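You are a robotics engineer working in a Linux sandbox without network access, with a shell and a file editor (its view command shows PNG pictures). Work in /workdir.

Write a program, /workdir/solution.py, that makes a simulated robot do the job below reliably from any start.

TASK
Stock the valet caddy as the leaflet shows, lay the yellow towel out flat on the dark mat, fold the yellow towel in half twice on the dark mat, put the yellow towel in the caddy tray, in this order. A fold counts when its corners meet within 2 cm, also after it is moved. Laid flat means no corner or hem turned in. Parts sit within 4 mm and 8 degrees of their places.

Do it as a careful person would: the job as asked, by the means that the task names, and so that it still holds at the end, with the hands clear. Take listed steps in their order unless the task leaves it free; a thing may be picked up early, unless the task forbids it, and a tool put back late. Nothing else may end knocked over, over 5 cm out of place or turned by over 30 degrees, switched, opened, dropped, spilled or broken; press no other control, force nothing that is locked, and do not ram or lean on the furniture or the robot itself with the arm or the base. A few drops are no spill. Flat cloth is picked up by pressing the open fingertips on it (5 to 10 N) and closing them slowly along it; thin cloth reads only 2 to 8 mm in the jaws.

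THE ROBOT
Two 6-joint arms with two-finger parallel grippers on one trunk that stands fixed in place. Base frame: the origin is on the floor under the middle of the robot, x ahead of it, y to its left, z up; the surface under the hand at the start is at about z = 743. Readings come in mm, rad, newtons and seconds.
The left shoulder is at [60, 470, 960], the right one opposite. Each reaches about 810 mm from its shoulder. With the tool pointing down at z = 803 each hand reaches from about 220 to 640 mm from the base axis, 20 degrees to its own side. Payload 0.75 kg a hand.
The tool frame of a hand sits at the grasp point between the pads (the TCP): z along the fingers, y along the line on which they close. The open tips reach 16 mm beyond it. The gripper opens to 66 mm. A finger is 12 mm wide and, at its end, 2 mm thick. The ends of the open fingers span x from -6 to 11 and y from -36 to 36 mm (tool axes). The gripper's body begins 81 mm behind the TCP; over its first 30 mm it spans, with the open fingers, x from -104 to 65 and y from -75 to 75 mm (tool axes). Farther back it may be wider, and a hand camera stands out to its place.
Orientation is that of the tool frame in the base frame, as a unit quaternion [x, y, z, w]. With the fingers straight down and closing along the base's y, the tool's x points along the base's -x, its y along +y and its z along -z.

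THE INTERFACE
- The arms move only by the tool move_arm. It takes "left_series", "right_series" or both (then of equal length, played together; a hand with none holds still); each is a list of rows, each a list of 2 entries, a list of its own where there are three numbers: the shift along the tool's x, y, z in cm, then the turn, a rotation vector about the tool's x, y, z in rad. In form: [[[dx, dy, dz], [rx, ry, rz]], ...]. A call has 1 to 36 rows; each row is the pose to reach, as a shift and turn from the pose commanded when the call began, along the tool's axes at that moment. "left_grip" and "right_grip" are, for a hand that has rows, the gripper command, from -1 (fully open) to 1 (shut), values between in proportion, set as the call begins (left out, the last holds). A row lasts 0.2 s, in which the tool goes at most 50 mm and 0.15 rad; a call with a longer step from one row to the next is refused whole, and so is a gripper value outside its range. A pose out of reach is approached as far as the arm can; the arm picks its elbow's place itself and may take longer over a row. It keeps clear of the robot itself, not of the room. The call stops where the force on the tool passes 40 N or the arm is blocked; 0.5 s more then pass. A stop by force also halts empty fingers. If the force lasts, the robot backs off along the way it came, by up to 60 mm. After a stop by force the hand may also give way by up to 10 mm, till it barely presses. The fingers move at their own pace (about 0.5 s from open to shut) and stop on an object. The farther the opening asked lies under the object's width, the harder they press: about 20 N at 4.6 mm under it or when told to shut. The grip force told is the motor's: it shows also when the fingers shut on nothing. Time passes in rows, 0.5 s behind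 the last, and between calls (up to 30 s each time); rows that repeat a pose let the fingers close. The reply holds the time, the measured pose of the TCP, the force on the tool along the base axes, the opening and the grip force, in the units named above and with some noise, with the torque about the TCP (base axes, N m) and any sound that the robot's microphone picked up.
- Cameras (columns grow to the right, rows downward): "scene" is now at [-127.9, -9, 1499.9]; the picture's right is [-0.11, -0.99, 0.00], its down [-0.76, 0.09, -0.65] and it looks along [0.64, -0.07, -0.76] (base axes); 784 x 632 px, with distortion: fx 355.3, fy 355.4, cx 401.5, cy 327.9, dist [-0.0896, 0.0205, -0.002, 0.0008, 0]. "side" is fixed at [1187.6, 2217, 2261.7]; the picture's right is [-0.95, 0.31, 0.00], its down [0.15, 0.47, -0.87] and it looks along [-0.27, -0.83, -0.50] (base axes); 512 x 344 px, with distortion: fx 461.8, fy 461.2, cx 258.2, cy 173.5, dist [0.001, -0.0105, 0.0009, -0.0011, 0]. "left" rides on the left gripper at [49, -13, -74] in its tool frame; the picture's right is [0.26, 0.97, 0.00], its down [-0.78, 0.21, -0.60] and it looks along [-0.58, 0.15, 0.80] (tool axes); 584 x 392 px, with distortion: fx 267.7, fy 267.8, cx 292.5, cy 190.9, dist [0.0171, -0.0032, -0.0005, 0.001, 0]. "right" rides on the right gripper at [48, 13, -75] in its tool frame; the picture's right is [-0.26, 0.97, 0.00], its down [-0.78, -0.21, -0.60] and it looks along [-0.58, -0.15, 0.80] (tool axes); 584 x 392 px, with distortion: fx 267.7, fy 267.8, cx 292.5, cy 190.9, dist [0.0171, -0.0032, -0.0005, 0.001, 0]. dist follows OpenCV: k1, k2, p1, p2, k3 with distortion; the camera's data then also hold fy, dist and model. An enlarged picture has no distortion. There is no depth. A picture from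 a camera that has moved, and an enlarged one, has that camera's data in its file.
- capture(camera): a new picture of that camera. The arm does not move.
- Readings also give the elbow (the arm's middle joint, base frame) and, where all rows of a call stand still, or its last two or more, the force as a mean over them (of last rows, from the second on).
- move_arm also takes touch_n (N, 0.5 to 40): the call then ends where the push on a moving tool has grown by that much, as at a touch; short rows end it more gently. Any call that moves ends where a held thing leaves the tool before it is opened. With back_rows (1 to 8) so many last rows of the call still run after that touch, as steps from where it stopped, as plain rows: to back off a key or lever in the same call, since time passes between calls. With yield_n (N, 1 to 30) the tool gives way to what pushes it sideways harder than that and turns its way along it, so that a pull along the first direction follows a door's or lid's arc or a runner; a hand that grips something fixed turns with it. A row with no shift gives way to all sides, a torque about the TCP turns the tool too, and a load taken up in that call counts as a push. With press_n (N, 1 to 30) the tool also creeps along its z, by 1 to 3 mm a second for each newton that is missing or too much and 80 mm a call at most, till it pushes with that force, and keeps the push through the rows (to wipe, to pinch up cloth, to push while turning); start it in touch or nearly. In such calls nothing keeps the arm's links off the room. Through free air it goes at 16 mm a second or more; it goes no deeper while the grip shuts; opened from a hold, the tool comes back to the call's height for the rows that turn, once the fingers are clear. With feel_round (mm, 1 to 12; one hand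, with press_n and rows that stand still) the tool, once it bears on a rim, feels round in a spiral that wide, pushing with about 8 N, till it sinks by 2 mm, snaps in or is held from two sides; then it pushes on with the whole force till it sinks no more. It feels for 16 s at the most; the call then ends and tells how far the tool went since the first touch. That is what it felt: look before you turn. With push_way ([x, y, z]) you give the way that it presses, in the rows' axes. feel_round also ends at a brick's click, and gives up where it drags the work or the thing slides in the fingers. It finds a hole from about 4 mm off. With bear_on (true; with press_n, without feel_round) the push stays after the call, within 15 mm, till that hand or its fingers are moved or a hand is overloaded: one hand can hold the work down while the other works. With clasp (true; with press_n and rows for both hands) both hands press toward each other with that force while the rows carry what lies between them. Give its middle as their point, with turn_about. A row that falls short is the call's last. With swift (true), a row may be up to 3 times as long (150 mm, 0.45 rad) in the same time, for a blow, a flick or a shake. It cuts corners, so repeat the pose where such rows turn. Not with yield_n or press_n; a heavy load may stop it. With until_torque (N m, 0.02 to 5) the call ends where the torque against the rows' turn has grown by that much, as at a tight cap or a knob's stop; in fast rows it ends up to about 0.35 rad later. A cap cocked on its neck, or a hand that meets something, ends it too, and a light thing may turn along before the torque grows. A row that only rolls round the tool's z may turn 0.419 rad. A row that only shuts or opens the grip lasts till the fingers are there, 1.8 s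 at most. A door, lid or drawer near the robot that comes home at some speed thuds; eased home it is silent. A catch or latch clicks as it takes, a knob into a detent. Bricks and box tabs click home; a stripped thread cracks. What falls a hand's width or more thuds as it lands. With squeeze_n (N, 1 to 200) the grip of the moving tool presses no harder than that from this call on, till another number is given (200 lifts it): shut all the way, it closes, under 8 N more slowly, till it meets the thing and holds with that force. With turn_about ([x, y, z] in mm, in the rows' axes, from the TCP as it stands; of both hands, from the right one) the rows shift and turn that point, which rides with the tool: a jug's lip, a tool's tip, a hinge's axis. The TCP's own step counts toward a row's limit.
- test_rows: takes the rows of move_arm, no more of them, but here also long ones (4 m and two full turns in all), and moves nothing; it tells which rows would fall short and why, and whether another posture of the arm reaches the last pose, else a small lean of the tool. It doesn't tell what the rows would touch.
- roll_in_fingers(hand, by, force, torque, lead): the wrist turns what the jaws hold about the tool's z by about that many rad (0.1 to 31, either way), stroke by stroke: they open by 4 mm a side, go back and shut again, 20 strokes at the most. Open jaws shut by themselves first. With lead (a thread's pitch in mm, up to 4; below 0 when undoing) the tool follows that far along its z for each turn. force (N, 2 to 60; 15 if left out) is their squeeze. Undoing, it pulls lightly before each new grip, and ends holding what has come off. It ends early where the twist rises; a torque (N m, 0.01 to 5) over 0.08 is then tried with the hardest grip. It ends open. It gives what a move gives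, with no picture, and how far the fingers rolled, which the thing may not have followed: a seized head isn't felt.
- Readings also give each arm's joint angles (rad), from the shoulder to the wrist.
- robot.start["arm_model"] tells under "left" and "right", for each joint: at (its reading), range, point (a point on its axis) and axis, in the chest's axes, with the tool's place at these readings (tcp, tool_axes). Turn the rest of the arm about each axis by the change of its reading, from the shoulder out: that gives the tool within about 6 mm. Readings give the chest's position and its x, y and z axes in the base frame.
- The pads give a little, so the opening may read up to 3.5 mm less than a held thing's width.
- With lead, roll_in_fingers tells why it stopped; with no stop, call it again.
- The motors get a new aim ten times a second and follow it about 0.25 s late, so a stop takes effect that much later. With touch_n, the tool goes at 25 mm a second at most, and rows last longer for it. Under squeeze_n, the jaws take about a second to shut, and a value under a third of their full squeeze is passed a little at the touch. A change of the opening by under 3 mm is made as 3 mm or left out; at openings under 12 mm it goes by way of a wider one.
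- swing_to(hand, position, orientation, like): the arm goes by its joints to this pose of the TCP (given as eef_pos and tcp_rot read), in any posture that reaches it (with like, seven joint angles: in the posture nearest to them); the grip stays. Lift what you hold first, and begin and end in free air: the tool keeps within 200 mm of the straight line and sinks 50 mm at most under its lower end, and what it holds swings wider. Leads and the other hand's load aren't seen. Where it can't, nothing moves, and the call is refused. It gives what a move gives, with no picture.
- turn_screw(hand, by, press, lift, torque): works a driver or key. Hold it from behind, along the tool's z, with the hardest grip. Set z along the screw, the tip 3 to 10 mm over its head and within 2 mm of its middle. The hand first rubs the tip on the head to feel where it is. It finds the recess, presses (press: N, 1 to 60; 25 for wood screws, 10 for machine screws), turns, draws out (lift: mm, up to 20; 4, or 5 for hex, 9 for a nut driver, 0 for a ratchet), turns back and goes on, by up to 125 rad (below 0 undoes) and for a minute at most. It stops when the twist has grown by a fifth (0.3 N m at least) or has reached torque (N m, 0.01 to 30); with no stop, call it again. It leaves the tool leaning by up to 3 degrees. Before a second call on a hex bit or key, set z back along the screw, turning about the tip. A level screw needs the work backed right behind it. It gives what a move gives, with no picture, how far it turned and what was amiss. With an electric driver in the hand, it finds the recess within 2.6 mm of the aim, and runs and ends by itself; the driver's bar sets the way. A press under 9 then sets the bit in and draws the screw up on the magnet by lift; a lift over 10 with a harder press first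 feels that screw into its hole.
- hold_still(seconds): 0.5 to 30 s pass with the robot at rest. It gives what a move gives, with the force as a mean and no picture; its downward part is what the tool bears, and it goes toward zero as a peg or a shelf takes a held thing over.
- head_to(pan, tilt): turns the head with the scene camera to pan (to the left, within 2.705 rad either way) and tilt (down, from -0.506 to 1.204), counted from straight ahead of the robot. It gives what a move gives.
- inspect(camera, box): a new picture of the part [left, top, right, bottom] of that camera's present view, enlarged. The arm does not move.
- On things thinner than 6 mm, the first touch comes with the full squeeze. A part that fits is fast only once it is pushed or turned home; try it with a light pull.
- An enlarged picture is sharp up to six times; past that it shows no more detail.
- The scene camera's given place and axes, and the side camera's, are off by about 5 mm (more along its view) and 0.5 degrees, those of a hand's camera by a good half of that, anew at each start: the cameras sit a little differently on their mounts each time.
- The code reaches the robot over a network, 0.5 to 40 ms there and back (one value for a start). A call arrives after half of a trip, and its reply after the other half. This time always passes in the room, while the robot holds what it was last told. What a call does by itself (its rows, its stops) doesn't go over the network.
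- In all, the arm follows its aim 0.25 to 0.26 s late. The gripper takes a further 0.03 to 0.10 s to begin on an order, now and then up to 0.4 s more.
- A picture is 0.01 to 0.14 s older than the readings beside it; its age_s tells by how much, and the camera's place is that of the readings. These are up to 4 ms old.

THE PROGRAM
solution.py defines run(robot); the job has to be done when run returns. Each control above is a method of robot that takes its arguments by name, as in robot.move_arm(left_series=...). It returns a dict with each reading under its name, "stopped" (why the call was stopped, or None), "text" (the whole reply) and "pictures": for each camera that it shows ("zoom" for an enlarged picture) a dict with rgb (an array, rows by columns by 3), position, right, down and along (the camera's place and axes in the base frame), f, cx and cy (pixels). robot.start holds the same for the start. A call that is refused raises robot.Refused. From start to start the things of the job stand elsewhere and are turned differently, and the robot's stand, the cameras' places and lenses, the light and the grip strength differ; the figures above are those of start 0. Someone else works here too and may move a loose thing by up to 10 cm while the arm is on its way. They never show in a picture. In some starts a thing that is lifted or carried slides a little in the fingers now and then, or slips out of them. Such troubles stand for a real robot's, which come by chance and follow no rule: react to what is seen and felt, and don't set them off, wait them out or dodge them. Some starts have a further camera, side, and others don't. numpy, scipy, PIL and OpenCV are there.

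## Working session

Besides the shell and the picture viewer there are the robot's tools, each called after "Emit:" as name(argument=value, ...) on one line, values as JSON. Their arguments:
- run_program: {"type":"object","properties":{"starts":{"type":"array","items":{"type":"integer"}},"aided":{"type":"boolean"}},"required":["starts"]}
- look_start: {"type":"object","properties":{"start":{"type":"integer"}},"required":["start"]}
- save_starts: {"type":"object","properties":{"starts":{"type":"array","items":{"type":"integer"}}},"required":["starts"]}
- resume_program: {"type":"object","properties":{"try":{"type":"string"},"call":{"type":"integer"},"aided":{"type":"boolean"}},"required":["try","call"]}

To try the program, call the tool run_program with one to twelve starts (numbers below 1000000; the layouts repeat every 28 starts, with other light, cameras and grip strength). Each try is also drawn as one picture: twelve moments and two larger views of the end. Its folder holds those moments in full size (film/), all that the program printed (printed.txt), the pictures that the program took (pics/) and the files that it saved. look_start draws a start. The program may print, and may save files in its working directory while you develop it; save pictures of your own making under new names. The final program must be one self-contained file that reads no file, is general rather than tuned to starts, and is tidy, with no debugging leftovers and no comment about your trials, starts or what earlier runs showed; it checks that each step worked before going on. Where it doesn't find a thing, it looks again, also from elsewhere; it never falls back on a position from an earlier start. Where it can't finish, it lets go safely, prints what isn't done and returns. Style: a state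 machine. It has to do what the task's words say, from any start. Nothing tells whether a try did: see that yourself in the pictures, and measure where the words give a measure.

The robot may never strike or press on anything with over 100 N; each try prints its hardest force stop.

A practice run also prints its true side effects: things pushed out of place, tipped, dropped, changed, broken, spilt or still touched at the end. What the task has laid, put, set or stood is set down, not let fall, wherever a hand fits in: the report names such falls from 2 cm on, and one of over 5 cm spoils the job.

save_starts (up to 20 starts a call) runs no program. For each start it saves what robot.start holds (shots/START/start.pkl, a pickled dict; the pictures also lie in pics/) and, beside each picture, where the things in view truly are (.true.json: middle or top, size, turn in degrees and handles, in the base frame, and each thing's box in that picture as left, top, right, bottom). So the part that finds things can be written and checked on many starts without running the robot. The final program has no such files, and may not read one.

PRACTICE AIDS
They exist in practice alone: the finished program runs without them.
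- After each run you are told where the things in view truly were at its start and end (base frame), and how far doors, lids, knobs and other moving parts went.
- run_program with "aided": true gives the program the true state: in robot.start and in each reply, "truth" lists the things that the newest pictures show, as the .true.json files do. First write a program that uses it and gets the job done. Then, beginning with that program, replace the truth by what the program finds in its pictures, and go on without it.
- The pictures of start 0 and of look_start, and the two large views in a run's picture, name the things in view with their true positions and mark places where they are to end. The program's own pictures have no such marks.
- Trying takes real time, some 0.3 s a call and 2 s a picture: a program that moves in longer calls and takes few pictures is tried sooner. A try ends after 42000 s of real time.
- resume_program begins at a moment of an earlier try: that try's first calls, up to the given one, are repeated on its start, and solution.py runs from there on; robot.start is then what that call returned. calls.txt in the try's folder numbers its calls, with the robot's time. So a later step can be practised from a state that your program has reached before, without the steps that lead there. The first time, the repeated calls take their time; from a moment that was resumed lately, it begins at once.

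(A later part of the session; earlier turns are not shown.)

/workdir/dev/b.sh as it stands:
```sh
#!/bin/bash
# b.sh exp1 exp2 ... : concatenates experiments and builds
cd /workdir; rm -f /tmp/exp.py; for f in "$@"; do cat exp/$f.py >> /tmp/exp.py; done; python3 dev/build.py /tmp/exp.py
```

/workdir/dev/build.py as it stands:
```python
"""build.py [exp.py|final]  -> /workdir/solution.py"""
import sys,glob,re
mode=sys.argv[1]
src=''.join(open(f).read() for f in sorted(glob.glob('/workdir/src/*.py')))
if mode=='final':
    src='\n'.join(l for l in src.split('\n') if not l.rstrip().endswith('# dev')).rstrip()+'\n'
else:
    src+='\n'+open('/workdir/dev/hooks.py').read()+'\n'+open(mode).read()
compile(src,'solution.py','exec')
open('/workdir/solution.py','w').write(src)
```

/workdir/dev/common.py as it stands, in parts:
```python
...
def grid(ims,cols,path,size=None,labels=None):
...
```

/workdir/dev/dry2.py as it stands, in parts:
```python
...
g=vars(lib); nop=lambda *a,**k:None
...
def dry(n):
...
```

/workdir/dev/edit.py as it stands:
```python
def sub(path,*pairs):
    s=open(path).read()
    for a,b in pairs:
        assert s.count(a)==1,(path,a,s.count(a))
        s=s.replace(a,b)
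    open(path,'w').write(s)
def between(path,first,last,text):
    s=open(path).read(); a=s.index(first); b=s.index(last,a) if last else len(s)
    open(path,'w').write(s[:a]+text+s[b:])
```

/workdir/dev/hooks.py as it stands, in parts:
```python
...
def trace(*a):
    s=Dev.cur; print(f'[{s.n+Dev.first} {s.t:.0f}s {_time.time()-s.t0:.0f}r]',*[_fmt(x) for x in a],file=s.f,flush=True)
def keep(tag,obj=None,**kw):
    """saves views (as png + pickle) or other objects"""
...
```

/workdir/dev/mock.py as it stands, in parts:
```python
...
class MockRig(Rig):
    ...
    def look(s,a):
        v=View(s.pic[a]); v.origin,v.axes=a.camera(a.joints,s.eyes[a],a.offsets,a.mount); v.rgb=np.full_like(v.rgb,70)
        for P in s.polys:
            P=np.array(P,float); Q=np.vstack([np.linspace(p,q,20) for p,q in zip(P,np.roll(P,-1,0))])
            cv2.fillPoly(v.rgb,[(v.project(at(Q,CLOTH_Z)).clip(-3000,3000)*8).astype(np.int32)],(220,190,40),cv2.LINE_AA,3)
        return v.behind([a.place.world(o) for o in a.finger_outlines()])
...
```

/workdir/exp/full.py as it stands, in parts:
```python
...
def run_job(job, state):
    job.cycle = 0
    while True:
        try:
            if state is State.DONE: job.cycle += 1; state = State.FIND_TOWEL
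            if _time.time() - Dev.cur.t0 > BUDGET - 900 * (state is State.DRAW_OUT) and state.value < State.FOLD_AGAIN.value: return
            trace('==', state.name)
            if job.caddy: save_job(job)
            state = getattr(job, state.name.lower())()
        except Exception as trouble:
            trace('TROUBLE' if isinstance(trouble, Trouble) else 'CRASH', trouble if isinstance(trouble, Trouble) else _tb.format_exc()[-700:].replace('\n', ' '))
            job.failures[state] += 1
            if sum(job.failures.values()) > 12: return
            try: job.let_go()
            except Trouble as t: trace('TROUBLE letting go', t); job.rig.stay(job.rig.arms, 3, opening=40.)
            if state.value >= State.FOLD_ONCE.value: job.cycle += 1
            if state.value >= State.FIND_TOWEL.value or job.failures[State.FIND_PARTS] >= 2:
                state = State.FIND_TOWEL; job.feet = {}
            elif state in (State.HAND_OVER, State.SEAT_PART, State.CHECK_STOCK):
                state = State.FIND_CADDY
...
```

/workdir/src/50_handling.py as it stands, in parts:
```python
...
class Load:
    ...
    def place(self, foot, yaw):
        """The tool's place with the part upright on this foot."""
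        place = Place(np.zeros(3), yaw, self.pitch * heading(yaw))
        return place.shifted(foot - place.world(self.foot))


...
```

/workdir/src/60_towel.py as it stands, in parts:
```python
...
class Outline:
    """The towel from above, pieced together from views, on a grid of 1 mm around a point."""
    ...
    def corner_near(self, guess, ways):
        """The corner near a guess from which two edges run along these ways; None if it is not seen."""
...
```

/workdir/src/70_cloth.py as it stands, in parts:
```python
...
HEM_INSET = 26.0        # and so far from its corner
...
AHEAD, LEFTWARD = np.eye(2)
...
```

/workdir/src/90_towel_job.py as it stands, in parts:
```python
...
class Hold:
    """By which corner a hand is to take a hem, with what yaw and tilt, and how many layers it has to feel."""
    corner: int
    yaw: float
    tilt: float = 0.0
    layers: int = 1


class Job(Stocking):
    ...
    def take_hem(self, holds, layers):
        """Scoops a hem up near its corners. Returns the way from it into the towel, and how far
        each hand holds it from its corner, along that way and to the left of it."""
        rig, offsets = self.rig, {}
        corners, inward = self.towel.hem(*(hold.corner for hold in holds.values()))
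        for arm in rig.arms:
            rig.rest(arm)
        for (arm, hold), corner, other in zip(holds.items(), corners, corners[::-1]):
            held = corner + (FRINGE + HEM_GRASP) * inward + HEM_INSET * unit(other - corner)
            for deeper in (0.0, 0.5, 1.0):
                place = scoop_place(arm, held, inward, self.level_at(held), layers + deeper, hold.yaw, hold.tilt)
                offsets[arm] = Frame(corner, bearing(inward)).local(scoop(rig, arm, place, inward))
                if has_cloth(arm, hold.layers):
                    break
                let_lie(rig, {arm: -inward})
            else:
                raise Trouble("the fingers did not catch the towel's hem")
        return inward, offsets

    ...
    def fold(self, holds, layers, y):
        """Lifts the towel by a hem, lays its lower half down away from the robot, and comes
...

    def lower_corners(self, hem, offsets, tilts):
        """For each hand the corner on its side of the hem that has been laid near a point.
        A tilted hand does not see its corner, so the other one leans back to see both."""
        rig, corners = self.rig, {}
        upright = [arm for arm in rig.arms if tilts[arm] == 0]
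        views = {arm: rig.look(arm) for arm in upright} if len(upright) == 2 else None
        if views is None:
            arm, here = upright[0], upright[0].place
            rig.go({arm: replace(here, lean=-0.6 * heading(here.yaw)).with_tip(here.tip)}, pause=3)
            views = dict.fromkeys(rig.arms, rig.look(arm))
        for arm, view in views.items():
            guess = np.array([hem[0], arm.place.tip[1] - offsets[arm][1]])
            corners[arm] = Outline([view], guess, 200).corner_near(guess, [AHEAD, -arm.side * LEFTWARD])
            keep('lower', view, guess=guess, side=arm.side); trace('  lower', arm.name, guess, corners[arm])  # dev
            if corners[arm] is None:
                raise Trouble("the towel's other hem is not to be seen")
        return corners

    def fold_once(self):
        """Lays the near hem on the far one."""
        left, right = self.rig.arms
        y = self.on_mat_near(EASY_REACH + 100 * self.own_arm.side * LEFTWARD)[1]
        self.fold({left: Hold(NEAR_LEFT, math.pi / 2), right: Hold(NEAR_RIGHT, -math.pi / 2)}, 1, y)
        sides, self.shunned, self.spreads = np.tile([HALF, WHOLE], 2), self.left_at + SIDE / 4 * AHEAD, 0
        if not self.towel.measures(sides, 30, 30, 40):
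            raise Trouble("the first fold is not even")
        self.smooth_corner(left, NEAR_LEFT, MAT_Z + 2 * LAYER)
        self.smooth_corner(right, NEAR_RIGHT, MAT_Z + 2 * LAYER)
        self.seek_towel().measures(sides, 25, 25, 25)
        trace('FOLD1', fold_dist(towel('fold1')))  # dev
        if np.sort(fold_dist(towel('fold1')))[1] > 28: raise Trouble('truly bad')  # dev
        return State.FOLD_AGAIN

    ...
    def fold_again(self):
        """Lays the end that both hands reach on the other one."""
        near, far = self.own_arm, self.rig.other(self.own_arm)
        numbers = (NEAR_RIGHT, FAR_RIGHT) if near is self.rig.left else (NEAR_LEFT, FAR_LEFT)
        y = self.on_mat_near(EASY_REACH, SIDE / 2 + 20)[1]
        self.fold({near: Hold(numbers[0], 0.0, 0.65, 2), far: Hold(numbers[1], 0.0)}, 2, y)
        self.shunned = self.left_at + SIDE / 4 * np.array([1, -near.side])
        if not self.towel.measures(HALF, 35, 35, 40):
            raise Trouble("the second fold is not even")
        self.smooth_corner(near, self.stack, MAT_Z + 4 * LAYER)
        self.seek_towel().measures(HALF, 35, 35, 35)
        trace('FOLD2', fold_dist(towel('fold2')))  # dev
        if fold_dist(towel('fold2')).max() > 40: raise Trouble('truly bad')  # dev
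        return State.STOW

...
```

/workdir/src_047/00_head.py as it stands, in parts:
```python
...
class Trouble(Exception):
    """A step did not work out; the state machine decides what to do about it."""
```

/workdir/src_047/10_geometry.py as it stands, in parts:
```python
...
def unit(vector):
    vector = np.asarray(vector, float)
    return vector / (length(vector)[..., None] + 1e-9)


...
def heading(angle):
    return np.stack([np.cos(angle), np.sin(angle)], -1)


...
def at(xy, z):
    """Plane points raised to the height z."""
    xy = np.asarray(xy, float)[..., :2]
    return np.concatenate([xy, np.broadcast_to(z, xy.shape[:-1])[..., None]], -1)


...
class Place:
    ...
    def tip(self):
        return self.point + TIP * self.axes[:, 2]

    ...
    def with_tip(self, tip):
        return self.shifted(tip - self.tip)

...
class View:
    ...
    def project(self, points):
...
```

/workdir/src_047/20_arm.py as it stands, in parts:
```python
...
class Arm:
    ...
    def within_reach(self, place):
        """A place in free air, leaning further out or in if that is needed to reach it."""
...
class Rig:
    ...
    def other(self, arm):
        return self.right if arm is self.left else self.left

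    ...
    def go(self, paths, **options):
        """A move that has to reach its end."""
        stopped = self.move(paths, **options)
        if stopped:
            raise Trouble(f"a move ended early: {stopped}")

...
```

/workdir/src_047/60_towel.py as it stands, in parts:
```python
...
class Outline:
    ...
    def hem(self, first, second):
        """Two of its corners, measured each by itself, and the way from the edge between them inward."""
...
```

```bash
cd /workdir/dev && cat > t.py <<'E'
import sys; sys.argv+=['-f']
from dry2 import *
V=[]
g['keep']=lambda tag,v=None,**k: V.append((v,k)) if tag=='lower' else None
dry(0); dry(22)
ims=[]
for v,k in V:
    im=v.rgb.copy(); im[~v.free]//=3; cv2.circle(im,tuple(int(x) for x in v.project(at(k['guess'],744.))),4,(255,0,0),1); ims.append(im); print(v.origin,k)
grid(ims,4,'/workdir/view/a.png',size=(440,295),labels=['']*len(ims))
E
python3 t.py
```

```text
0 [485.0, -110.0] 0 FOLD_AGAIN Trouble("the towel's other hem is not to be seen") [('fold_again', 321), ('fold', 260), ('meet', 14), ('lower_corners', 293)]
     ('hands', 'FOLD_AGAIN') (4, [([442.0, -17.0, 1045.0], -0.01, [0.34, -0.44]), ([345.0, -16.0, 1046.0], 0.14, [0.64, 0.08])])
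22 [385.0, 40.0] 4 FOLD_AGAIN Trouble("the towel's other hem is not to be seen") [('fold_again', 321), ('fold', 260), ('meet', 14), ('lower_corners', 293)]
     ('hands', 'FOLD_AGAIN') (4, [([347.0, -10.0, 1066.0], -0.3, [0.62, -0.19]), ([440.0, -9.0, 1066.0], 0.0, [0.32, 0.39])])
[487.29   0.69 972.11] {'guess': array([313. ,  61.5]), 'side': 1.0}
[ 499.4  -188.28  964.49] {'guess': array([ 313.  , -261.47]), 'side': -1.0}
[513.6   54.74 976.56] {'guess': array([313.  ,  69.16]), 'side': 1.0}
[497.6  157.86 965.18] {'guess': array([310. , 232.2]), 'side': 1.0}
[489.72 -23.38 968.19] {'guess': array([310. , -90.2]), 'side': -1.0}
[509.4  -64.14 975.34] {'guess': array([310.  ,  83.01]), 'side': 1.0}
[509.4  -64.14 975.34] {'guess': array([310.  , -78.02]), 'side': -1.0}
```

View /workdir/view/a.png

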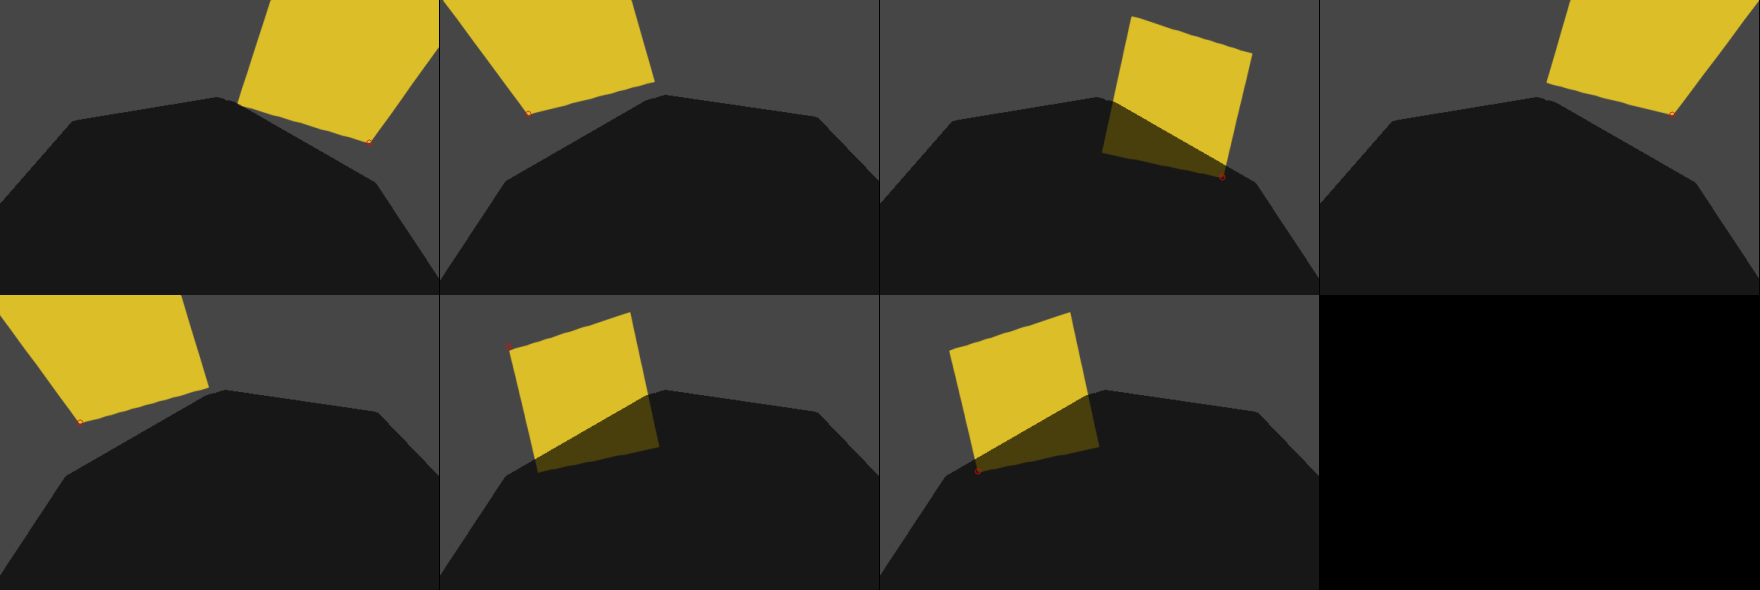

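```bash
cd /workdir/dev && cat > e.py <<'E'
from edit import *
J='/workdir/src/90_towel_job.py'
between(J,'    def lower_corners','    def fold_once','''    def lower_corners(self, hem, offsets, tilts):
        """For each hand the corner on its side of the hem that has been laid near a point.
        A tilted hand does not see its corner, so the other one leans back to see it."""
        rig, corners = self.rig, {}
        for arm in sorted(rig.arms, key=tilts.get):
            eye = rig.other(arm) if tilts[arm] else arm
            here, guess = eye.place, np.array([hem[0], arm.place.tip[1] - offsets[arm][1]])
            for lean in (-0.45, -0.7) if tilts[arm] else (0.0, -0.2, 0.2):
                if lean:
                    leant = replace(here, lean=here.lean + lean * heading(here.yaw))
                    rig.go({eye: eye.within_reach(leant.with_tip(here.tip))}, pause=3)
                view = rig.look(eye)
                corners[arm] = Outline([view], guess, 200).corner_near(guess, [AHEAD, -arm.side * LEFTWARD])
                keep('lower', view, guess=guess, side=arm.side); trace('  lower', arm.name, guess, corners[arm])  # dev
                if corners[arm] is not None:
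                    break
            else:
                raise Trouble("the towel's other hem is not to be seen")
        return corners

''')
sub(J,('''    """By which corner a hand is to take a hem, with what yaw and tilt, and how many layers it has to feel."""
    corner: int
    yaw: float
    tilt: float = 0.0
    layers: int = 1
''','''    """How a hand is to take a hem."""
    corner: int
    yaw: float
    tilt: float = 0.0
    inset: float = HEM_INSET    # from the corner along the hem
    layers: int = 1             # so many it has to feel
'''),('+ HEM_INSET * unit(other - corner)\n            for deeper','+ hold.inset * unit(other - corner)\n            for deeper'),
('Hold(numbers[0], 0.0, 0.65, 2), far: Hold(numbers[1], 0.0)','Hold(numbers[0], 0.0, tilt=0.65, inset=24.0, layers=2), far: Hold(numbers[1], 0.0, inset=18.0)'),
('self.fold({near: Hold','holds = {near: Hold'),('inset=18.0)}, 2, y)','inset=18.0)}\n        self.fold(holds, 2, y)'))
E
python3 e.py; time (echo 0 5 19 22 3 1 6 4 9 12 25 20| xargs -n1 -P2 python3 dry2.py -f)
```

```text
5 [485.0, -160.0] 8 ok [] 0.75
0 [485.0, -110.0] 0 ok [] 0.66
19 [435.0, -10.0] 4 ok [] 0.69
22 [385.0, 40.0] 4 ok [] 0.66
1 [435.0, -60.0] 4 ok [] 0.66
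3 [385.0, -10.0] 0 ok [] 0.69
4 [435.0, -110.0] 4 ok [] 0.66
6 [435.0, 40.0] 0 ok [] 0.66
9 [435.0, 40.0] 0 ok [] 0.66
12 [435.0, -60.0] 0 ok [] 0.67
25 [435.0, 40.0] 4 ok [] 0.66
20 [485.0, -110.0] 8 ok [] 0.66
real	0m57.101s
user	1m44.557s
sys	0m7.708s
```

```bash
cd /workdir && sed -i 's/^BUDGET = .*/BUDGET = 3500/; s/> 12: return/> 20: return/' exp/full.py && dev/b.sh full && cp -r src src_048
```

```text
(no output)
```

Emit:
run_program(starts=[112,113,115,116,117,118,103,106,121,124,109,104], aided=true)

```text
start 112: the program ran to its end; ended at 1098 s after 628 calls; force stops 0; side effects: none; picture: runs/048_start112/film.png
truly, at the start (base frame, mm): valet caddy middle [484.0, -532.0, 760.0], turned 27.0 degrees; glass cleaner bottle middle [378.0, 299.0, 800.0], turned 156.0 degrees; wax bottle middle [512.0, 391.0, 800.0], turned -160.0 degrees; wheel cleaner bottle middle [388.0, 218.0, 800.0], turned -94.0 degrees; touch-up paint stick middle [352.0, 128.0, 782.0], turned 45.0 degrees; lacquer stick middle [385.0, 359.0, 782.0], turned -57.0 degrees; door seal stick middle [309.0, 306.0, 782.0], turned 166.0 degrees; lock oil stick middle [405.0, 160.0, 782.0], turned -21.0 degrees; yellow towel middle [598.0, 225.0, 760.0], its own corners [[612.0, 260.0, 741.0], [672.0, 174.0, 741.0], [700.0, 210.0, 757.0], [453.0, 243.0, 741.0]], 25% lying open; dark mat top [485.0, -110.0, 743.0], turned -90.0 degrees; caddy tray top [511.0, -585.0, 744.0], turned 27.0 degrees
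truly, at the end (base frame, mm): valet caddy middle [484.0, -532.0, 760.0], turned 27.0 degrees; glass cleaner bottle middle [366.0, -449.0, 808.0], turned 5.0 degrees; wax bottle middle [426.0, -418.0, 808.0], turned 96.0 degrees; wheel cleaner bottle middle [486.0, -388.0, 808.0], turned -69.0 degrees; touch-up paint stick middle [385.0, -506.0, 790.0], turned 31.0 degrees; lacquer stick middle [430.0, -484.0, 790.0], turned 167.0 degrees; door seal stick middle [474.0, -459.0, 790.0], turned 159.0 degrees; lock oil stick middle [520.0, -436.0, 790.0], turned 21.0 degrees; yellow towel middle [407.0, 49.0, 748.0], its own corners [[275.0, 202.0, 755.0], [504.0, 50.0, 748.0], [570.0, -94.0, 750.0], [270.0, -65.0, 743.0]], 67% lying open; dark mat top [485.0, -110.0, 743.0], turned -90.0 degrees; caddy tray top [511.0, -585.0, 744.0], turned 27.0 degrees

start 113: the program ran to its end; ended at 1347 s after 788 calls; force stops 0; side effects: none; picture: runs/048_start113/film.png
truly, at the start (base frame, mm): valet caddy middle [439.0, -522.0, 760.0], turned 40.0 degrees; glass cleaner bottle middle [367.0, 435.0, 800.0], turned 121.0 degrees; wax bottle middle [318.0, 204.0, 800.0], turned -105.0 degrees; wheel cleaner bottle middle [328.0, 309.0, 800.0], turned -101.0 degrees; touch-up paint stick middle [248.0, 214.0, 782.0], turned -25.0 degrees; lacquer stick middle [327.0, 373.0, 782.0], turned 0.0 degrees; door seal stick middle [234.0, 355.0, 782.0], turned 169.0 degrees; lock oil stick middle [272.0, 308.0, 782.0], turned 165.0 degrees; yellow towel middle [555.0, 270.0, 762.0], its own corners [[553.0, 299.0, 741.0], [642.0, 264.0, 749.0], [637.0, 253.0, 774.0], [411.0, 285.0, 743.0]], 24% lying open; dark mat top [435.0, -60.0, 743.0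], turned -90.0 degrees; caddy tray top [477.0, -567.0, 744.0], turned 40.0 degrees
truly, at the end (base frame, mm): valet caddy middle [439.0, -522.0, 760.0], turned 40.0 degrees; glass cleaner bottle middle [305.0, -467.0, 808.0], turned -5.0 degrees; wax bottle middle [357.0, -425.0, 808.0], turned -79.0 degrees; wheel cleaner bottle middle [411.0, -380.0, 808.0], turned 60.0 degrees; touch-up paint stick middle [337.0, -519.0, 790.0], turned 52.0 degrees; lacquer stick middle [377.0, -487.0, 790.0], turned -153.0 degrees; door seal stick middle [414.0, -453.0, 790.0], turned 177.0 degrees; lock oil stick middle [455.0, -420.0, 790.0], turned -112.0 degrees; yellow towel middle [446.0, -28.0, 746.0], its own corners [[294.0, -182.0, 745.0], [583.0, -146.0, 744.0], [572.0, 115.0, 744.0], [306.0, 131.0, 744.0]], 87% lying open; dark mat top [435.0, -60.0, 743.0], turned -90.0 degrees; caddy tray top [477.0, -567.0, 744.0], turned 40.0 degrees; valet leaflet middle [801.0, -222.0, 873.0], turned -86.0 degrees

start 115: the program ran to its end; ended at 1364 s after 1066 calls; force stops 0; side effects: none; picture: runs/048_start115/film.png
truly, at the start (base frame, mm): valet caddy middle [388.0, -419.0, 760.0], turned -96.0 degrees; glass cleaner bottle middle [223.0, 265.0, 800.0], turned 141.0 degrees; wax bottle middle [310.0, 257.0, 800.0], turned -130.0 degrees; wheel cleaner bottle middle [218.0, 481.0, 800.0], turned -55.0 degrees; touch-up paint stick middle [288.0, 331.0, 782.0], turned -143.0 degrees; lacquer stick middle [192.0, 346.0, 782.0], turned 170.0 degrees; door seal stick middle [320.0, 520.0, 782.0], turned -83.0 degrees; lock oil stick middle [383.0, 431.0, 782.0], turned 105.0 degrees; yellow towel middle [491.0, 307.0, 760.0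], its own corners [[504.0, 342.0, 741.0], [582.0, 278.0, 774.0], [580.0, 320.0, 769.0], [343.0, 269.0, 742.0]], 28% lying open; dark mat top [385.0, -10.0, 743.0], turned -90.0 degrees; caddy tray top [329.0, -413.0, 744.0], turned -96.0 degrees
truly, at the end (base frame, mm): valet caddy middle [388.0, -419.0, 760.0], turned -96.0 degrees; glass cleaner bottle middle [520.0, -364.0, 808.0], turned 31.0 degrees; wax bottle middle [514.0, -431.0, 808.0], turned 159.0 degrees; wheel cleaner bottle middle [507.0, -499.0, 808.0], turned -133.0 degrees; touch-up paint stick middle [463.0, -349.0, 790.0], turned 116.0 degrees; lacquer stick middle [459.0, -400.0, 790.0], turned -115.0 degrees; door seal stick middle [454.0, -451.0, 790.0], turned 125.0 degrees; lock oil stick middle [448.0, -501.0, 790.0], turned -7.0 degrees; yellow towel middle [407.0, -1.0, 746.0], its own corners [[258.0, 146.0, 745.0], [250.0, -147.0, 744.0], [562.0, -156.0, 748.0], [559.0, 156.0, 744.0]], 92% lying open; dark mat top [385.0, -10.0, 743.0], turned -90.0 degrees; caddy tray top [329.0, -413.0, 744.0], turned -96.0 degrees

start 116: the program ran to its end; ended at 1310 s after 761 calls; force stops 0; side effects: none; picture: runs/048_start116/film.png
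truly, at the start (base frame, mm): valet caddy middle [420.0, -564.0, 760.0], turned -47.0 degrees; glass cleaner bottle middle [329.0, 307.0, 800.0], turned -85.0 degrees; wax bottle middle [303.0, 135.0, 800.0], turned -50.0 degrees; wheel cleaner bottle middle [309.0, 224.0, 800.0], turned -102.0 degrees; touch-up paint stick middle [435.0, 355.0, 782.0], turned 176.0 degrees; lacquer stick middle [310.0, 398.0, 782.0], turned 10.0 degrees; door seal stick middle [240.0, 232.0, 782.0], turned -13.0 degrees; lock oil stick middle [396.0, 410.0, 782.0], turned -148.0 degrees; yellow towel middle [501.0, 238.0, 758.0], its own corners [[481.0, 268.0, 742.0], [577.0, 173.0, 762.0], [555.0, 165.0, 769.0], [373.0, 314.0, 741.0]], 31% lying open; dark mat top [435.0, -110.0, 743.0], turned -90.0 degrees; caddy tray top [377.0, -605.0, 744.0], turned -47.0 degrees
truly, at the end (base frame, mm): valet caddy middle [420.0, -564.0, 760.0], turned -47.0 degrees; wax bottle middle [513.0, -476.0, 808.0], turned 139.0 degrees; wheel cleaner bottle middle [559.0, -527.0, 808.0], turned -161.0 degrees; lock oil stick middle [523.0, -573.0, 790.0], turned -173.0 degrees; yellow towel middle [450.0, -72.0, 746.0], its own corners [[297.0, 71.0, 746.0], [598.0, 66.0, 752.0], [601.0, -216.0, 757.0], [295.0, -232.0, 744.0]], 92% lying open; dark mat top [435.0, -110.0, 743.0], turned -90.0 degrees; valet leaflet middle [808.0, -313.0, 873.0], turned -96.0 degrees

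start 117: the program ran to its end; ended at 1976 s after 970 calls; force stops 0; side effects: none; picture: runs/048_start117/film.png
truly, at the start (base frame, mm): valet caddy middle [531.0, -583.0, 760.0], turned -31.0 degrees; glass cleaner bottle middle [467.0, 308.0, 800.0], turned -119.0 degrees; wax bottle middle [324.0, 342.0, 800.0], turned -11.0 degrees; wheel cleaner bottle middle [360.0, 181.0, 800.0], turned 109.0 degrees; touch-up paint stick middle [394.0, 265.0, 782.0], turned -8.0 degrees; lacquer stick middle [330.0, 115.0, 782.0], turned 87.0 degrees; door seal stick middle [343.0, 266.0, 782.0], turned 169.0 degrees; lock oil stick middle [389.0, 118.0, 782.0], turned 159.0 degrees; yellow towel middle [602.0, 248.0, 759.0], its own corners [[578.0, 275.0, 741.0], [691.0, 199.0, 759.0], [647.0, 211.0, 779.0], [491.0, 319.0, 748.0]], 28% lying open; dark mat top [485.0, -160.0, 743.0], turned -90.0 degrees; caddy tray top [501.0, -634.0, 744.0], turned -31.0 degrees
truly, at the end (base frame, mm): valet caddy middle [531.0, -583.0, 760.0], turned -31.0 degrees; glass cleaner bottle middle [536.0, -438.0, 808.0], turned 140.0 degrees; wax bottle middle [596.0, -472.0, 808.0], turned -109.0 degrees; wheel cleaner bottle middle [654.0, -509.0, 808.0], turned 166.0 degrees; touch-up paint stick middle [315.0, -1.0, 785.0], turned -37.0 degrees; lacquer stick middle [544.0, -511.0, 790.0], turned 55.0 degrees; door seal stick middle [587.0, -538.0, 790.0], turned 103.0 degrees; lock oil stick middle [631.0, -563.0, 790.0], turned 95.0 degrees; yellow towel middle [601.0, 248.0, 759.0], its own corners [[578.0, 275.0, 741.0], [691.0, 199.0, 759.0], [646.0, 210.0, 779.0], [482.0, 322.0, 741.0]], 29% lying open; dark mat top [485.0, -160.0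, 743.0], turned -90.0 degrees; caddy tray top [501.0, -634.0, 744.0], turned -31.0 degrees; valet leaflet middle [856.0, -301.0, 873.0], turned -90.0 degrees

start 118: the program ran to its end; ended at 1118 s after 667 calls; force stops 0; side effects: none; picture: runs/048_start118/film.png
truly, at the start (base frame, mm): valet caddy middle [467.0, -399.0, 760.0], turned -69.0 degrees; glass cleaner bottle middle [425.0, 508.0, 800.0], turned -137.0 degrees; wax bottle middle [380.0, 303.0, 800.0], turned -114.0 degrees; wheel cleaner bottle middle [337.0, 534.0, 800.0], turned 111.0 degrees; touch-up paint stick middle [298.0, 329.0, 782.0], turned 84.0 degrees; lacquer stick middle [251.0, 454.0, 782.0], turned -164.0 degrees; door seal stick middle [250.0, 288.0, 782.0], turned 157.0 degrees; lock oil stick middle [332.0, 416.0, 782.0], turned 85.0 degrees; yellow towel middle [593.0, 409.0, 760.0], its own corners [[589.0, 421.0, 743.0], [666.0, 361.0, 750.0], [615.0, 404.0, 771.0], [452.0, 466.0, 741.0]], 27% lying open; dark mat top [435.0, 40.0, 743.0], turned -90.0 degrees; caddy tray top [411.0, -420.0, 744.0], turned -69.0 degrees
truly, at the end (base frame, mm): valet caddy middle [467.0, -399.0, 760.0], turned -69.0 degrees; glass cleaner bottle middle [563.0, -290.0, 808.0], turned -56.0 degrees; wax bottle middle [586.0, -353.0, 808.0], turned 158.0 degrees; wheel cleaner bottle middle [611.0, -418.0, 808.0], turned 52.0 degrees; touch-up paint stick middle [505.0, -303.0, 790.0], turned 22.0 degrees; lacquer stick middle [523.0, -351.0, 790.0], turned 154.0 degrees; door seal stick middle [539.0, -399.0, 790.0], turned 172.0 degrees; lock oil stick middle [557.0, -447.0, 790.0], turned 32.0 degrees; yellow towel middle [416.0, 7.0, 746.0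], its own corners [[560.0, 158.0, 756.0], [553.0, -153.0, 758.0], [279.0, -143.0, 744.0], [285.0, 143.0, 744.0]], 88% lying open; dark mat top [435.0, 40.0, 743.0], turned -90.0 degrees; caddy tray top [411.0, -420.0, 744.0], turned -69.0 degrees; valet leaflet middle [758.0, -6.0, 873.0], turned -88.0 degrees

start 103: the program ran to its end; ended at 1053 s after 620 calls; force stops 0; side effects: none; picture: runs/048_start103/film.png
truly, at the start (base frame, mm): valet caddy middle [394.0, -407.0, 760.0], turned 88.0 degrees; glass cleaner bottle middle [368.0, 267.0, 800.0], turned -125.0 degrees; wax bottle middle [517.0, 468.0, 800.0], turned -104.0 degrees; wheel cleaner bottle middle [398.0, 511.0, 800.0], turned -166.0 degrees; touch-up paint stick middle [316.0, 440.0, 782.0], turned 60.0 degrees; lacquer stick middle [269.0, 238.0, 782.0], turned -70.0 degrees; door seal stick middle [329.0, 363.0, 782.0], turned -35.0 degrees; lock oil stick middle [248.0, 300.0, 782.0], turned -169.0 degrees; yellow towel middle [554.0, 319.0, 761.0], its own corners [[557.0, 332.0, 741.0], [646.0, 289.0, 757.0], [552.0, 248.0, 761.0], [417.0, 368.0, 741.0]], 29% lying open; dark mat top [435.0, -10.0, 743.0], turned -90.0 degrees; caddy tray top [453.0, -408.0, 744.0], turned 88.0 degrees
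truly, at the end (base frame, mm): valet caddy middle [394.0, -407.0, 760.0], turned 88.0 degrees; glass cleaner bottle middle [264.0, -470.0, 808.0], turned -160.0 degrees; wax bottle middle [267.0, -404.0, 808.0], turned 149.0 degrees; wheel cleaner bottle middle [268.0, -334.0, 808.0], turned -2.0 degrees; touch-up paint stick middle [324.0, -481.0, 790.0], turned 72.0 degrees; lacquer stick middle [325.0, -430.0, 790.0], turned -149.0 degrees; door seal stick middle [326.0, -379.0, 790.0], turned -120.0 degrees; lock oil stick middle [328.0, -328.0, 790.0], turned -48.0 degrees; yellow towel middle [438.0, 11.0, 745.0], its own corners [[578.0, 167.0, 758.0], [598.0, -143.0, 744.0], [282.0, -149.0, 744.0], [274.0, 162.0, 745.0]], 99% lying open; dark mat top [435.0, -10.0, 743.0], turned -90.0 degrees; caddy tray top [453.0, -408.0, 744.0], turned 88.0 degrees

start 106: the program ran to its end; ended at 1123 s after 677 calls; force stops 0; side effects: none; picture: runs/048_start106/film.png
truly, at the start (base frame, mm): valet caddy middle [368.0, -381.0, 760.0], turned 96.0 degrees; glass cleaner bottle middle [381.0, 509.0, 800.0], turned -90.0 degrees; wax bottle middle [316.0, 302.0, 800.0], turned -78.0 degrees; wheel cleaner bottle middle [267.0, 369.0, 800.0], turned -158.0 degrees; touch-up paint stick middle [245.0, 478.0, 782.0], turned 22.0 degrees; lacquer stick middle [320.0, 549.0, 782.0], turned 67.0 degrees; door seal stick middle [235.0, 297.0, 782.0], turned -115.0 degrees; lock oil stick middle [242.0, 551.0, 782.0], turned 16.0 degrees; yellow towel middle [487.0, 389.0, 760.0], its own corners [[457.0, 408.0, 742.0], [575.0, 330.0, 754.0], [560.0, 341.0, 775.0], [354.0, 404.0, 742.0]], 23% lying open; dark mat top [385.0, 40.0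, 743.0], turned -90.0 degrees; caddy tray top [427.0, -375.0, 744.0], turned 96.0 degrees; valet leaflet middle [733.0, -43.0, 873.0], turned -95.0 degrees
truly, at the end (base frame, mm): valet caddy middle [368.0, -381.0, 760.0], turned 96.0 degrees; glass cleaner bottle middle [247.0, -462.0, 808.0], turned -148.0 degrees; wax bottle middle [241.0, -395.0, 808.0], turned -178.0 degrees; wheel cleaner bottle middle [235.0, -326.0, 808.0], turned 79.0 degrees; touch-up paint stick middle [307.0, -465.0, 790.0], turned 87.0 degrees; lacquer stick middle [302.0, -413.0, 790.0], turned -73.0 degrees; door seal stick middle [297.0, -364.0, 790.0], turned 20.0 degrees; lock oil stick middle [292.0, -312.0, 790.0], turned -142.0 degrees; yellow towel middle [397.0, 40.0, 749.0], its own corners [[266.0, -57.0, 744.0], [547.0, -100.0, 744.0], [530.0, 113.0, 752.0], [281.0, 159.0, 758.0]], 70% lying open; dark mat top [385.0, 40.0, 743.0], turned -90.0 degrees; caddy tray top [427.0, -375.0, 744.0], turned 96.0 degrees; valet leaflet middle [733.0, -43.0, 873.0], turned -95.0 degrees

start 121: the program ran to its end; ended at 1334 s after 793 calls; force stops 0; side effects: none; picture: runs/048_start121/film.png
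truly, at the start (base frame, mm): valet caddy middle [474.0, -373.0, 760.0], turned -56.0 degrees; glass cleaner bottle middle [313.0, 474.0, 800.0], turned -174.0 degrees; wax bottle middle [374.0, 313.0, 800.0], turned -97.0 degrees; wheel cleaner bottle middle [336.0, 559.0, 800.0], turned -101.0 degrees; touch-up paint stick middle [274.0, 347.0, 782.0], turned -16.0 degrees; lacquer stick middle [297.0, 295.0, 782.0], turned -86.0 degrees; door seal stick middle [486.0, 538.0, 782.0], turned -131.0 degrees; lock oil stick middle [337.0, 399.0, 782.0], turned 142.0 degrees; yellow towel middle [581.0, 369.0, 763.0], its own corners [[580.0, 399.0, 741.0], [660.0, 349.0, 741.0], [656.0, 371.0, 770.0], [440.0, 388.0, 743.0]], 24% lying open; dark mat top [435.0, 40.0, 743.0], turned -90.0 degrees; caddy tray top [425.0, -406.0, 744.0], turned -56.0 degrees
truly, at the end (base frame, mm): valet caddy middle [474.0, -373.0, 760.0], turned -56.0 degrees; glass cleaner bottle middle [540.0, -244.0, 808.0], turned -34.0 degrees; wax bottle middle [578.0, -300.0, 808.0], turned -178.0 degrees; wheel cleaner bottle middle [617.0, -358.0, 808.0], turned -151.0 degrees; touch-up paint stick middle [487.0, -270.0, 790.0], turned -146.0 degrees; lacquer stick middle [517.0, -314.0, 790.0], turned -119.0 degrees; door seal stick middle [545.0, -356.0, 790.0], turned 100.0 degrees; lock oil stick middle [573.0, -398.0, 790.0], turned 66.0 degrees; yellow towel middle [408.0, 19.0, 746.0], its own corners [[542.0, -156.0, 751.0], [272.0, -110.0, 744.0], [284.0, 192.0, 744.0], [567.0, 136.0, 767.0]], 91% lying open; dark mat top [435.0, 40.0, 743.0], turned -90.0 degrees; caddy tray top [425.0, -406.0, 744.0], turned -56.0 degrees

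start 124: the program ran to its end; ended at 1316 s after 797 calls; force stops 0; side effects: none; picture: runs/048_start124/film.png
truly, at the start (base frame, mm): valet caddy middle [402.0, -473.0, 760.0], turned -39.0 degrees; glass cleaner bottle middle [254.0, 250.0, 800.0], turned -56.0 degrees; wax bottle middle [371.0, 210.0, 800.0], turned -97.0 degrees; wheel cleaner bottle middle [263.0, 426.0, 800.0], turned 154.0 degrees; touch-up paint stick middle [235.0, 361.0, 782.0], turned 161.0 degrees; lacquer stick middle [261.0, 180.0, 782.0], turned 65.0 degrees; door seal stick middle [488.0, 434.0, 782.0], turned -55.0 degrees; lock oil stick middle [323.0, 308.0, 782.0], turned 12.0 degrees; yellow towel middle [526.0, 283.0, 758.0], its own corners [[506.0, 312.0, 742.0], [609.0, 226.0, 760.0], [596.0, 243.0, 778.0], [374.0, 334.0, 741.0]], 30% lying open; dark mat top [435.0, -60.0, 743.0], turned -90.0 degrees; caddy tray top [365.0, -519.0, 744.0], turned -39.0 degrees
truly, at the end (base frame, mm): valet caddy middle [402.0, -473.0, 760.0], turned -39.0 degrees; glass cleaner bottle middle [429.0, -331.0, 808.0], turned -106.0 degrees; wax bottle middle [482.0, -374.0, 808.0], turned 175.0 degrees; wheel cleaner bottle middle [535.0, -415.0, 808.0], turned -149.0 degrees; touch-up paint stick middle [384.0, -371.0, 790.0], turned 136.0 degrees; lacquer stick middle [426.0, -403.0, 790.0], turned 49.0 degrees; door seal stick middle [464.0, -436.0, 790.0], turned -157.0 degrees; lock oil stick middle [504.0, -467.0, 790.0], turned -30.0 degrees; yellow towel middle [443.0, -32.0, 745.0], its own corners [[595.0, 120.0, 756.0], [584.0, -188.0, 757.0], [279.0, -187.0, 745.0], [294.0, 127.0, 745.0]], 98% lying open; dark mat top [435.0, -60.0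, 743.0], turned -90.0 degrees; caddy tray top [365.0, -519.0, 744.0], turned -39.0 degrees

start 109: the program ran to its end; ended at 1034 s after 617 calls; force stops 0; side effects: none; picture: runs/048_start109/film.png
truly, at the start (base frame, mm): valet caddy middle [513.0, -365.0, 760.0], turned -12.0 degrees; glass cleaner bottle middle [269.0, 479.0, 800.0], turned -76.0 degrees; wax bottle middle [342.0, 296.0, 800.0], turned -97.0 degrees; wheel cleaner bottle middle [330.0, 376.0, 800.0], turned -14.0 degrees; touch-up paint stick middle [415.0, 500.0, 782.0], turned -47.0 degrees; lacquer stick middle [256.0, 340.0, 782.0], turned -54.0 degrees; door seal stick middle [331.0, 453.0, 782.0], turned 34.0 degrees; lock oil stick middle [273.0, 421.0, 782.0], turned -161.0 degrees; yellow towel middle [552.0, 447.0, 755.0], its own corners [[557.0, 467.0, 741.0], [617.0, 397.0, 741.0], [540.0, 395.0, 753.0], [470.0, 579.0, 741.0]], 29% lying open; dark mat top [435.0, 40.0, 743.0], turned -90.0 degrees; caddy tray top [501.0, -423.0, 744.0], turned -12.0 degrees
truly, at the end (base frame, mm): valet caddy middle [513.0, -365.0, 760.0], turned -12.0 degrees; glass cleaner bottle middle [472.0, -227.0, 808.0], turned -129.0 degrees; wax bottle middle [539.0, -242.0, 808.0], turned 68.0 degrees; wheel cleaner bottle middle [606.0, -254.0, 808.0], turned -85.0 degrees; touch-up paint stick middle [452.0, -284.0, 790.0], turned -147.0 degrees; lacquer stick middle [502.0, -293.0, 790.0], turned -28.0 degrees; door seal stick middle [552.0, -304.0, 790.0], turned -9.0 degrees; lock oil stick middle [601.0, -315.0, 790.0], turned 101.0 degrees; yellow towel middle [446.0, 48.0, 746.0], its own corners [[562.0, 202.0, 744.0], [582.0, -86.0, 747.0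], [294.0, -105.0, 744.0], [298.0, 209.0, 744.0]], 87% lying open; dark mat top [435.0, 40.0, 743.0], turned -90.0 degrees; caddy tray top [501.0, -423.0, 744.0], turned -12.0 degrees

start 104: the program ran to its end; ended at 1271 s after 748 calls; force stops 0; side effects: none; picture: runs/048_start104/film.png
truly, at the start (base frame, mm): valet caddy middle [442.0, -457.0, 760.0], turned -96.0 degrees; glass cleaner bottle middle [334.0, 312.0, 800.0], turned -152.0 degrees; wax bottle middle [422.0, 144.0, 800.0], turned -100.0 degrees; wheel cleaner bottle middle [424.0, 393.0, 800.0], turned -161.0 degrees; touch-up paint stick middle [341.0, 148.0, 782.0], turned 133.0 degrees; lacquer stick middle [357.0, 252.0, 782.0], turned 65.0 degrees; door seal stick middle [359.0, 421.0, 782.0], turned -88.0 degrees; lock oil stick middle [314.0, 201.0, 782.0], turned -76.0 degrees; yellow towel middle [632.0, 224.0, 761.0], its own corners [[600.0, 220.0, 742.0], [721.0, 210.0, 750.0], [721.0, 235.0, 778.0], [493.0, 199.0, 741.0]], 24% lying open; dark mat top [485.0, -110.0, 743.0], turned -90.0 degrees; caddy tray top [383.0, -451.0, 744.0], turned -96.0 degrees
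truly, at the end (base frame, mm): valet caddy middle [442.0, -457.0, 760.0], turned -96.0 degrees; glass cleaner bottle middle [575.0, -401.0, 808.0], turned 50.0 degrees; wax bottle middle [570.0, -470.0, 808.0], turned 175.0 degrees; wheel cleaner bottle middle [562.0, -536.0, 808.0], turned 149.0 degrees; touch-up paint stick middle [517.0, -388.0, 790.0], turned 50.0 degrees; lock oil stick middle [503.0, -539.0, 790.0], turned 148.0 degrees; yellow towel middle [445.0, -64.0, 745.0], its own corners [[585.0, 106.0, 745.0], [597.0, -209.0, 759.0], [296.0, -229.0, 744.0], [307.0, 83.0, 745.0]], 93% lying open; dark mat top [485.0, -110.0, 743.0], turned -90.0 degrees; caddy tray top [383.0, -451.0, 744.0], turned -96.0 degrees
```

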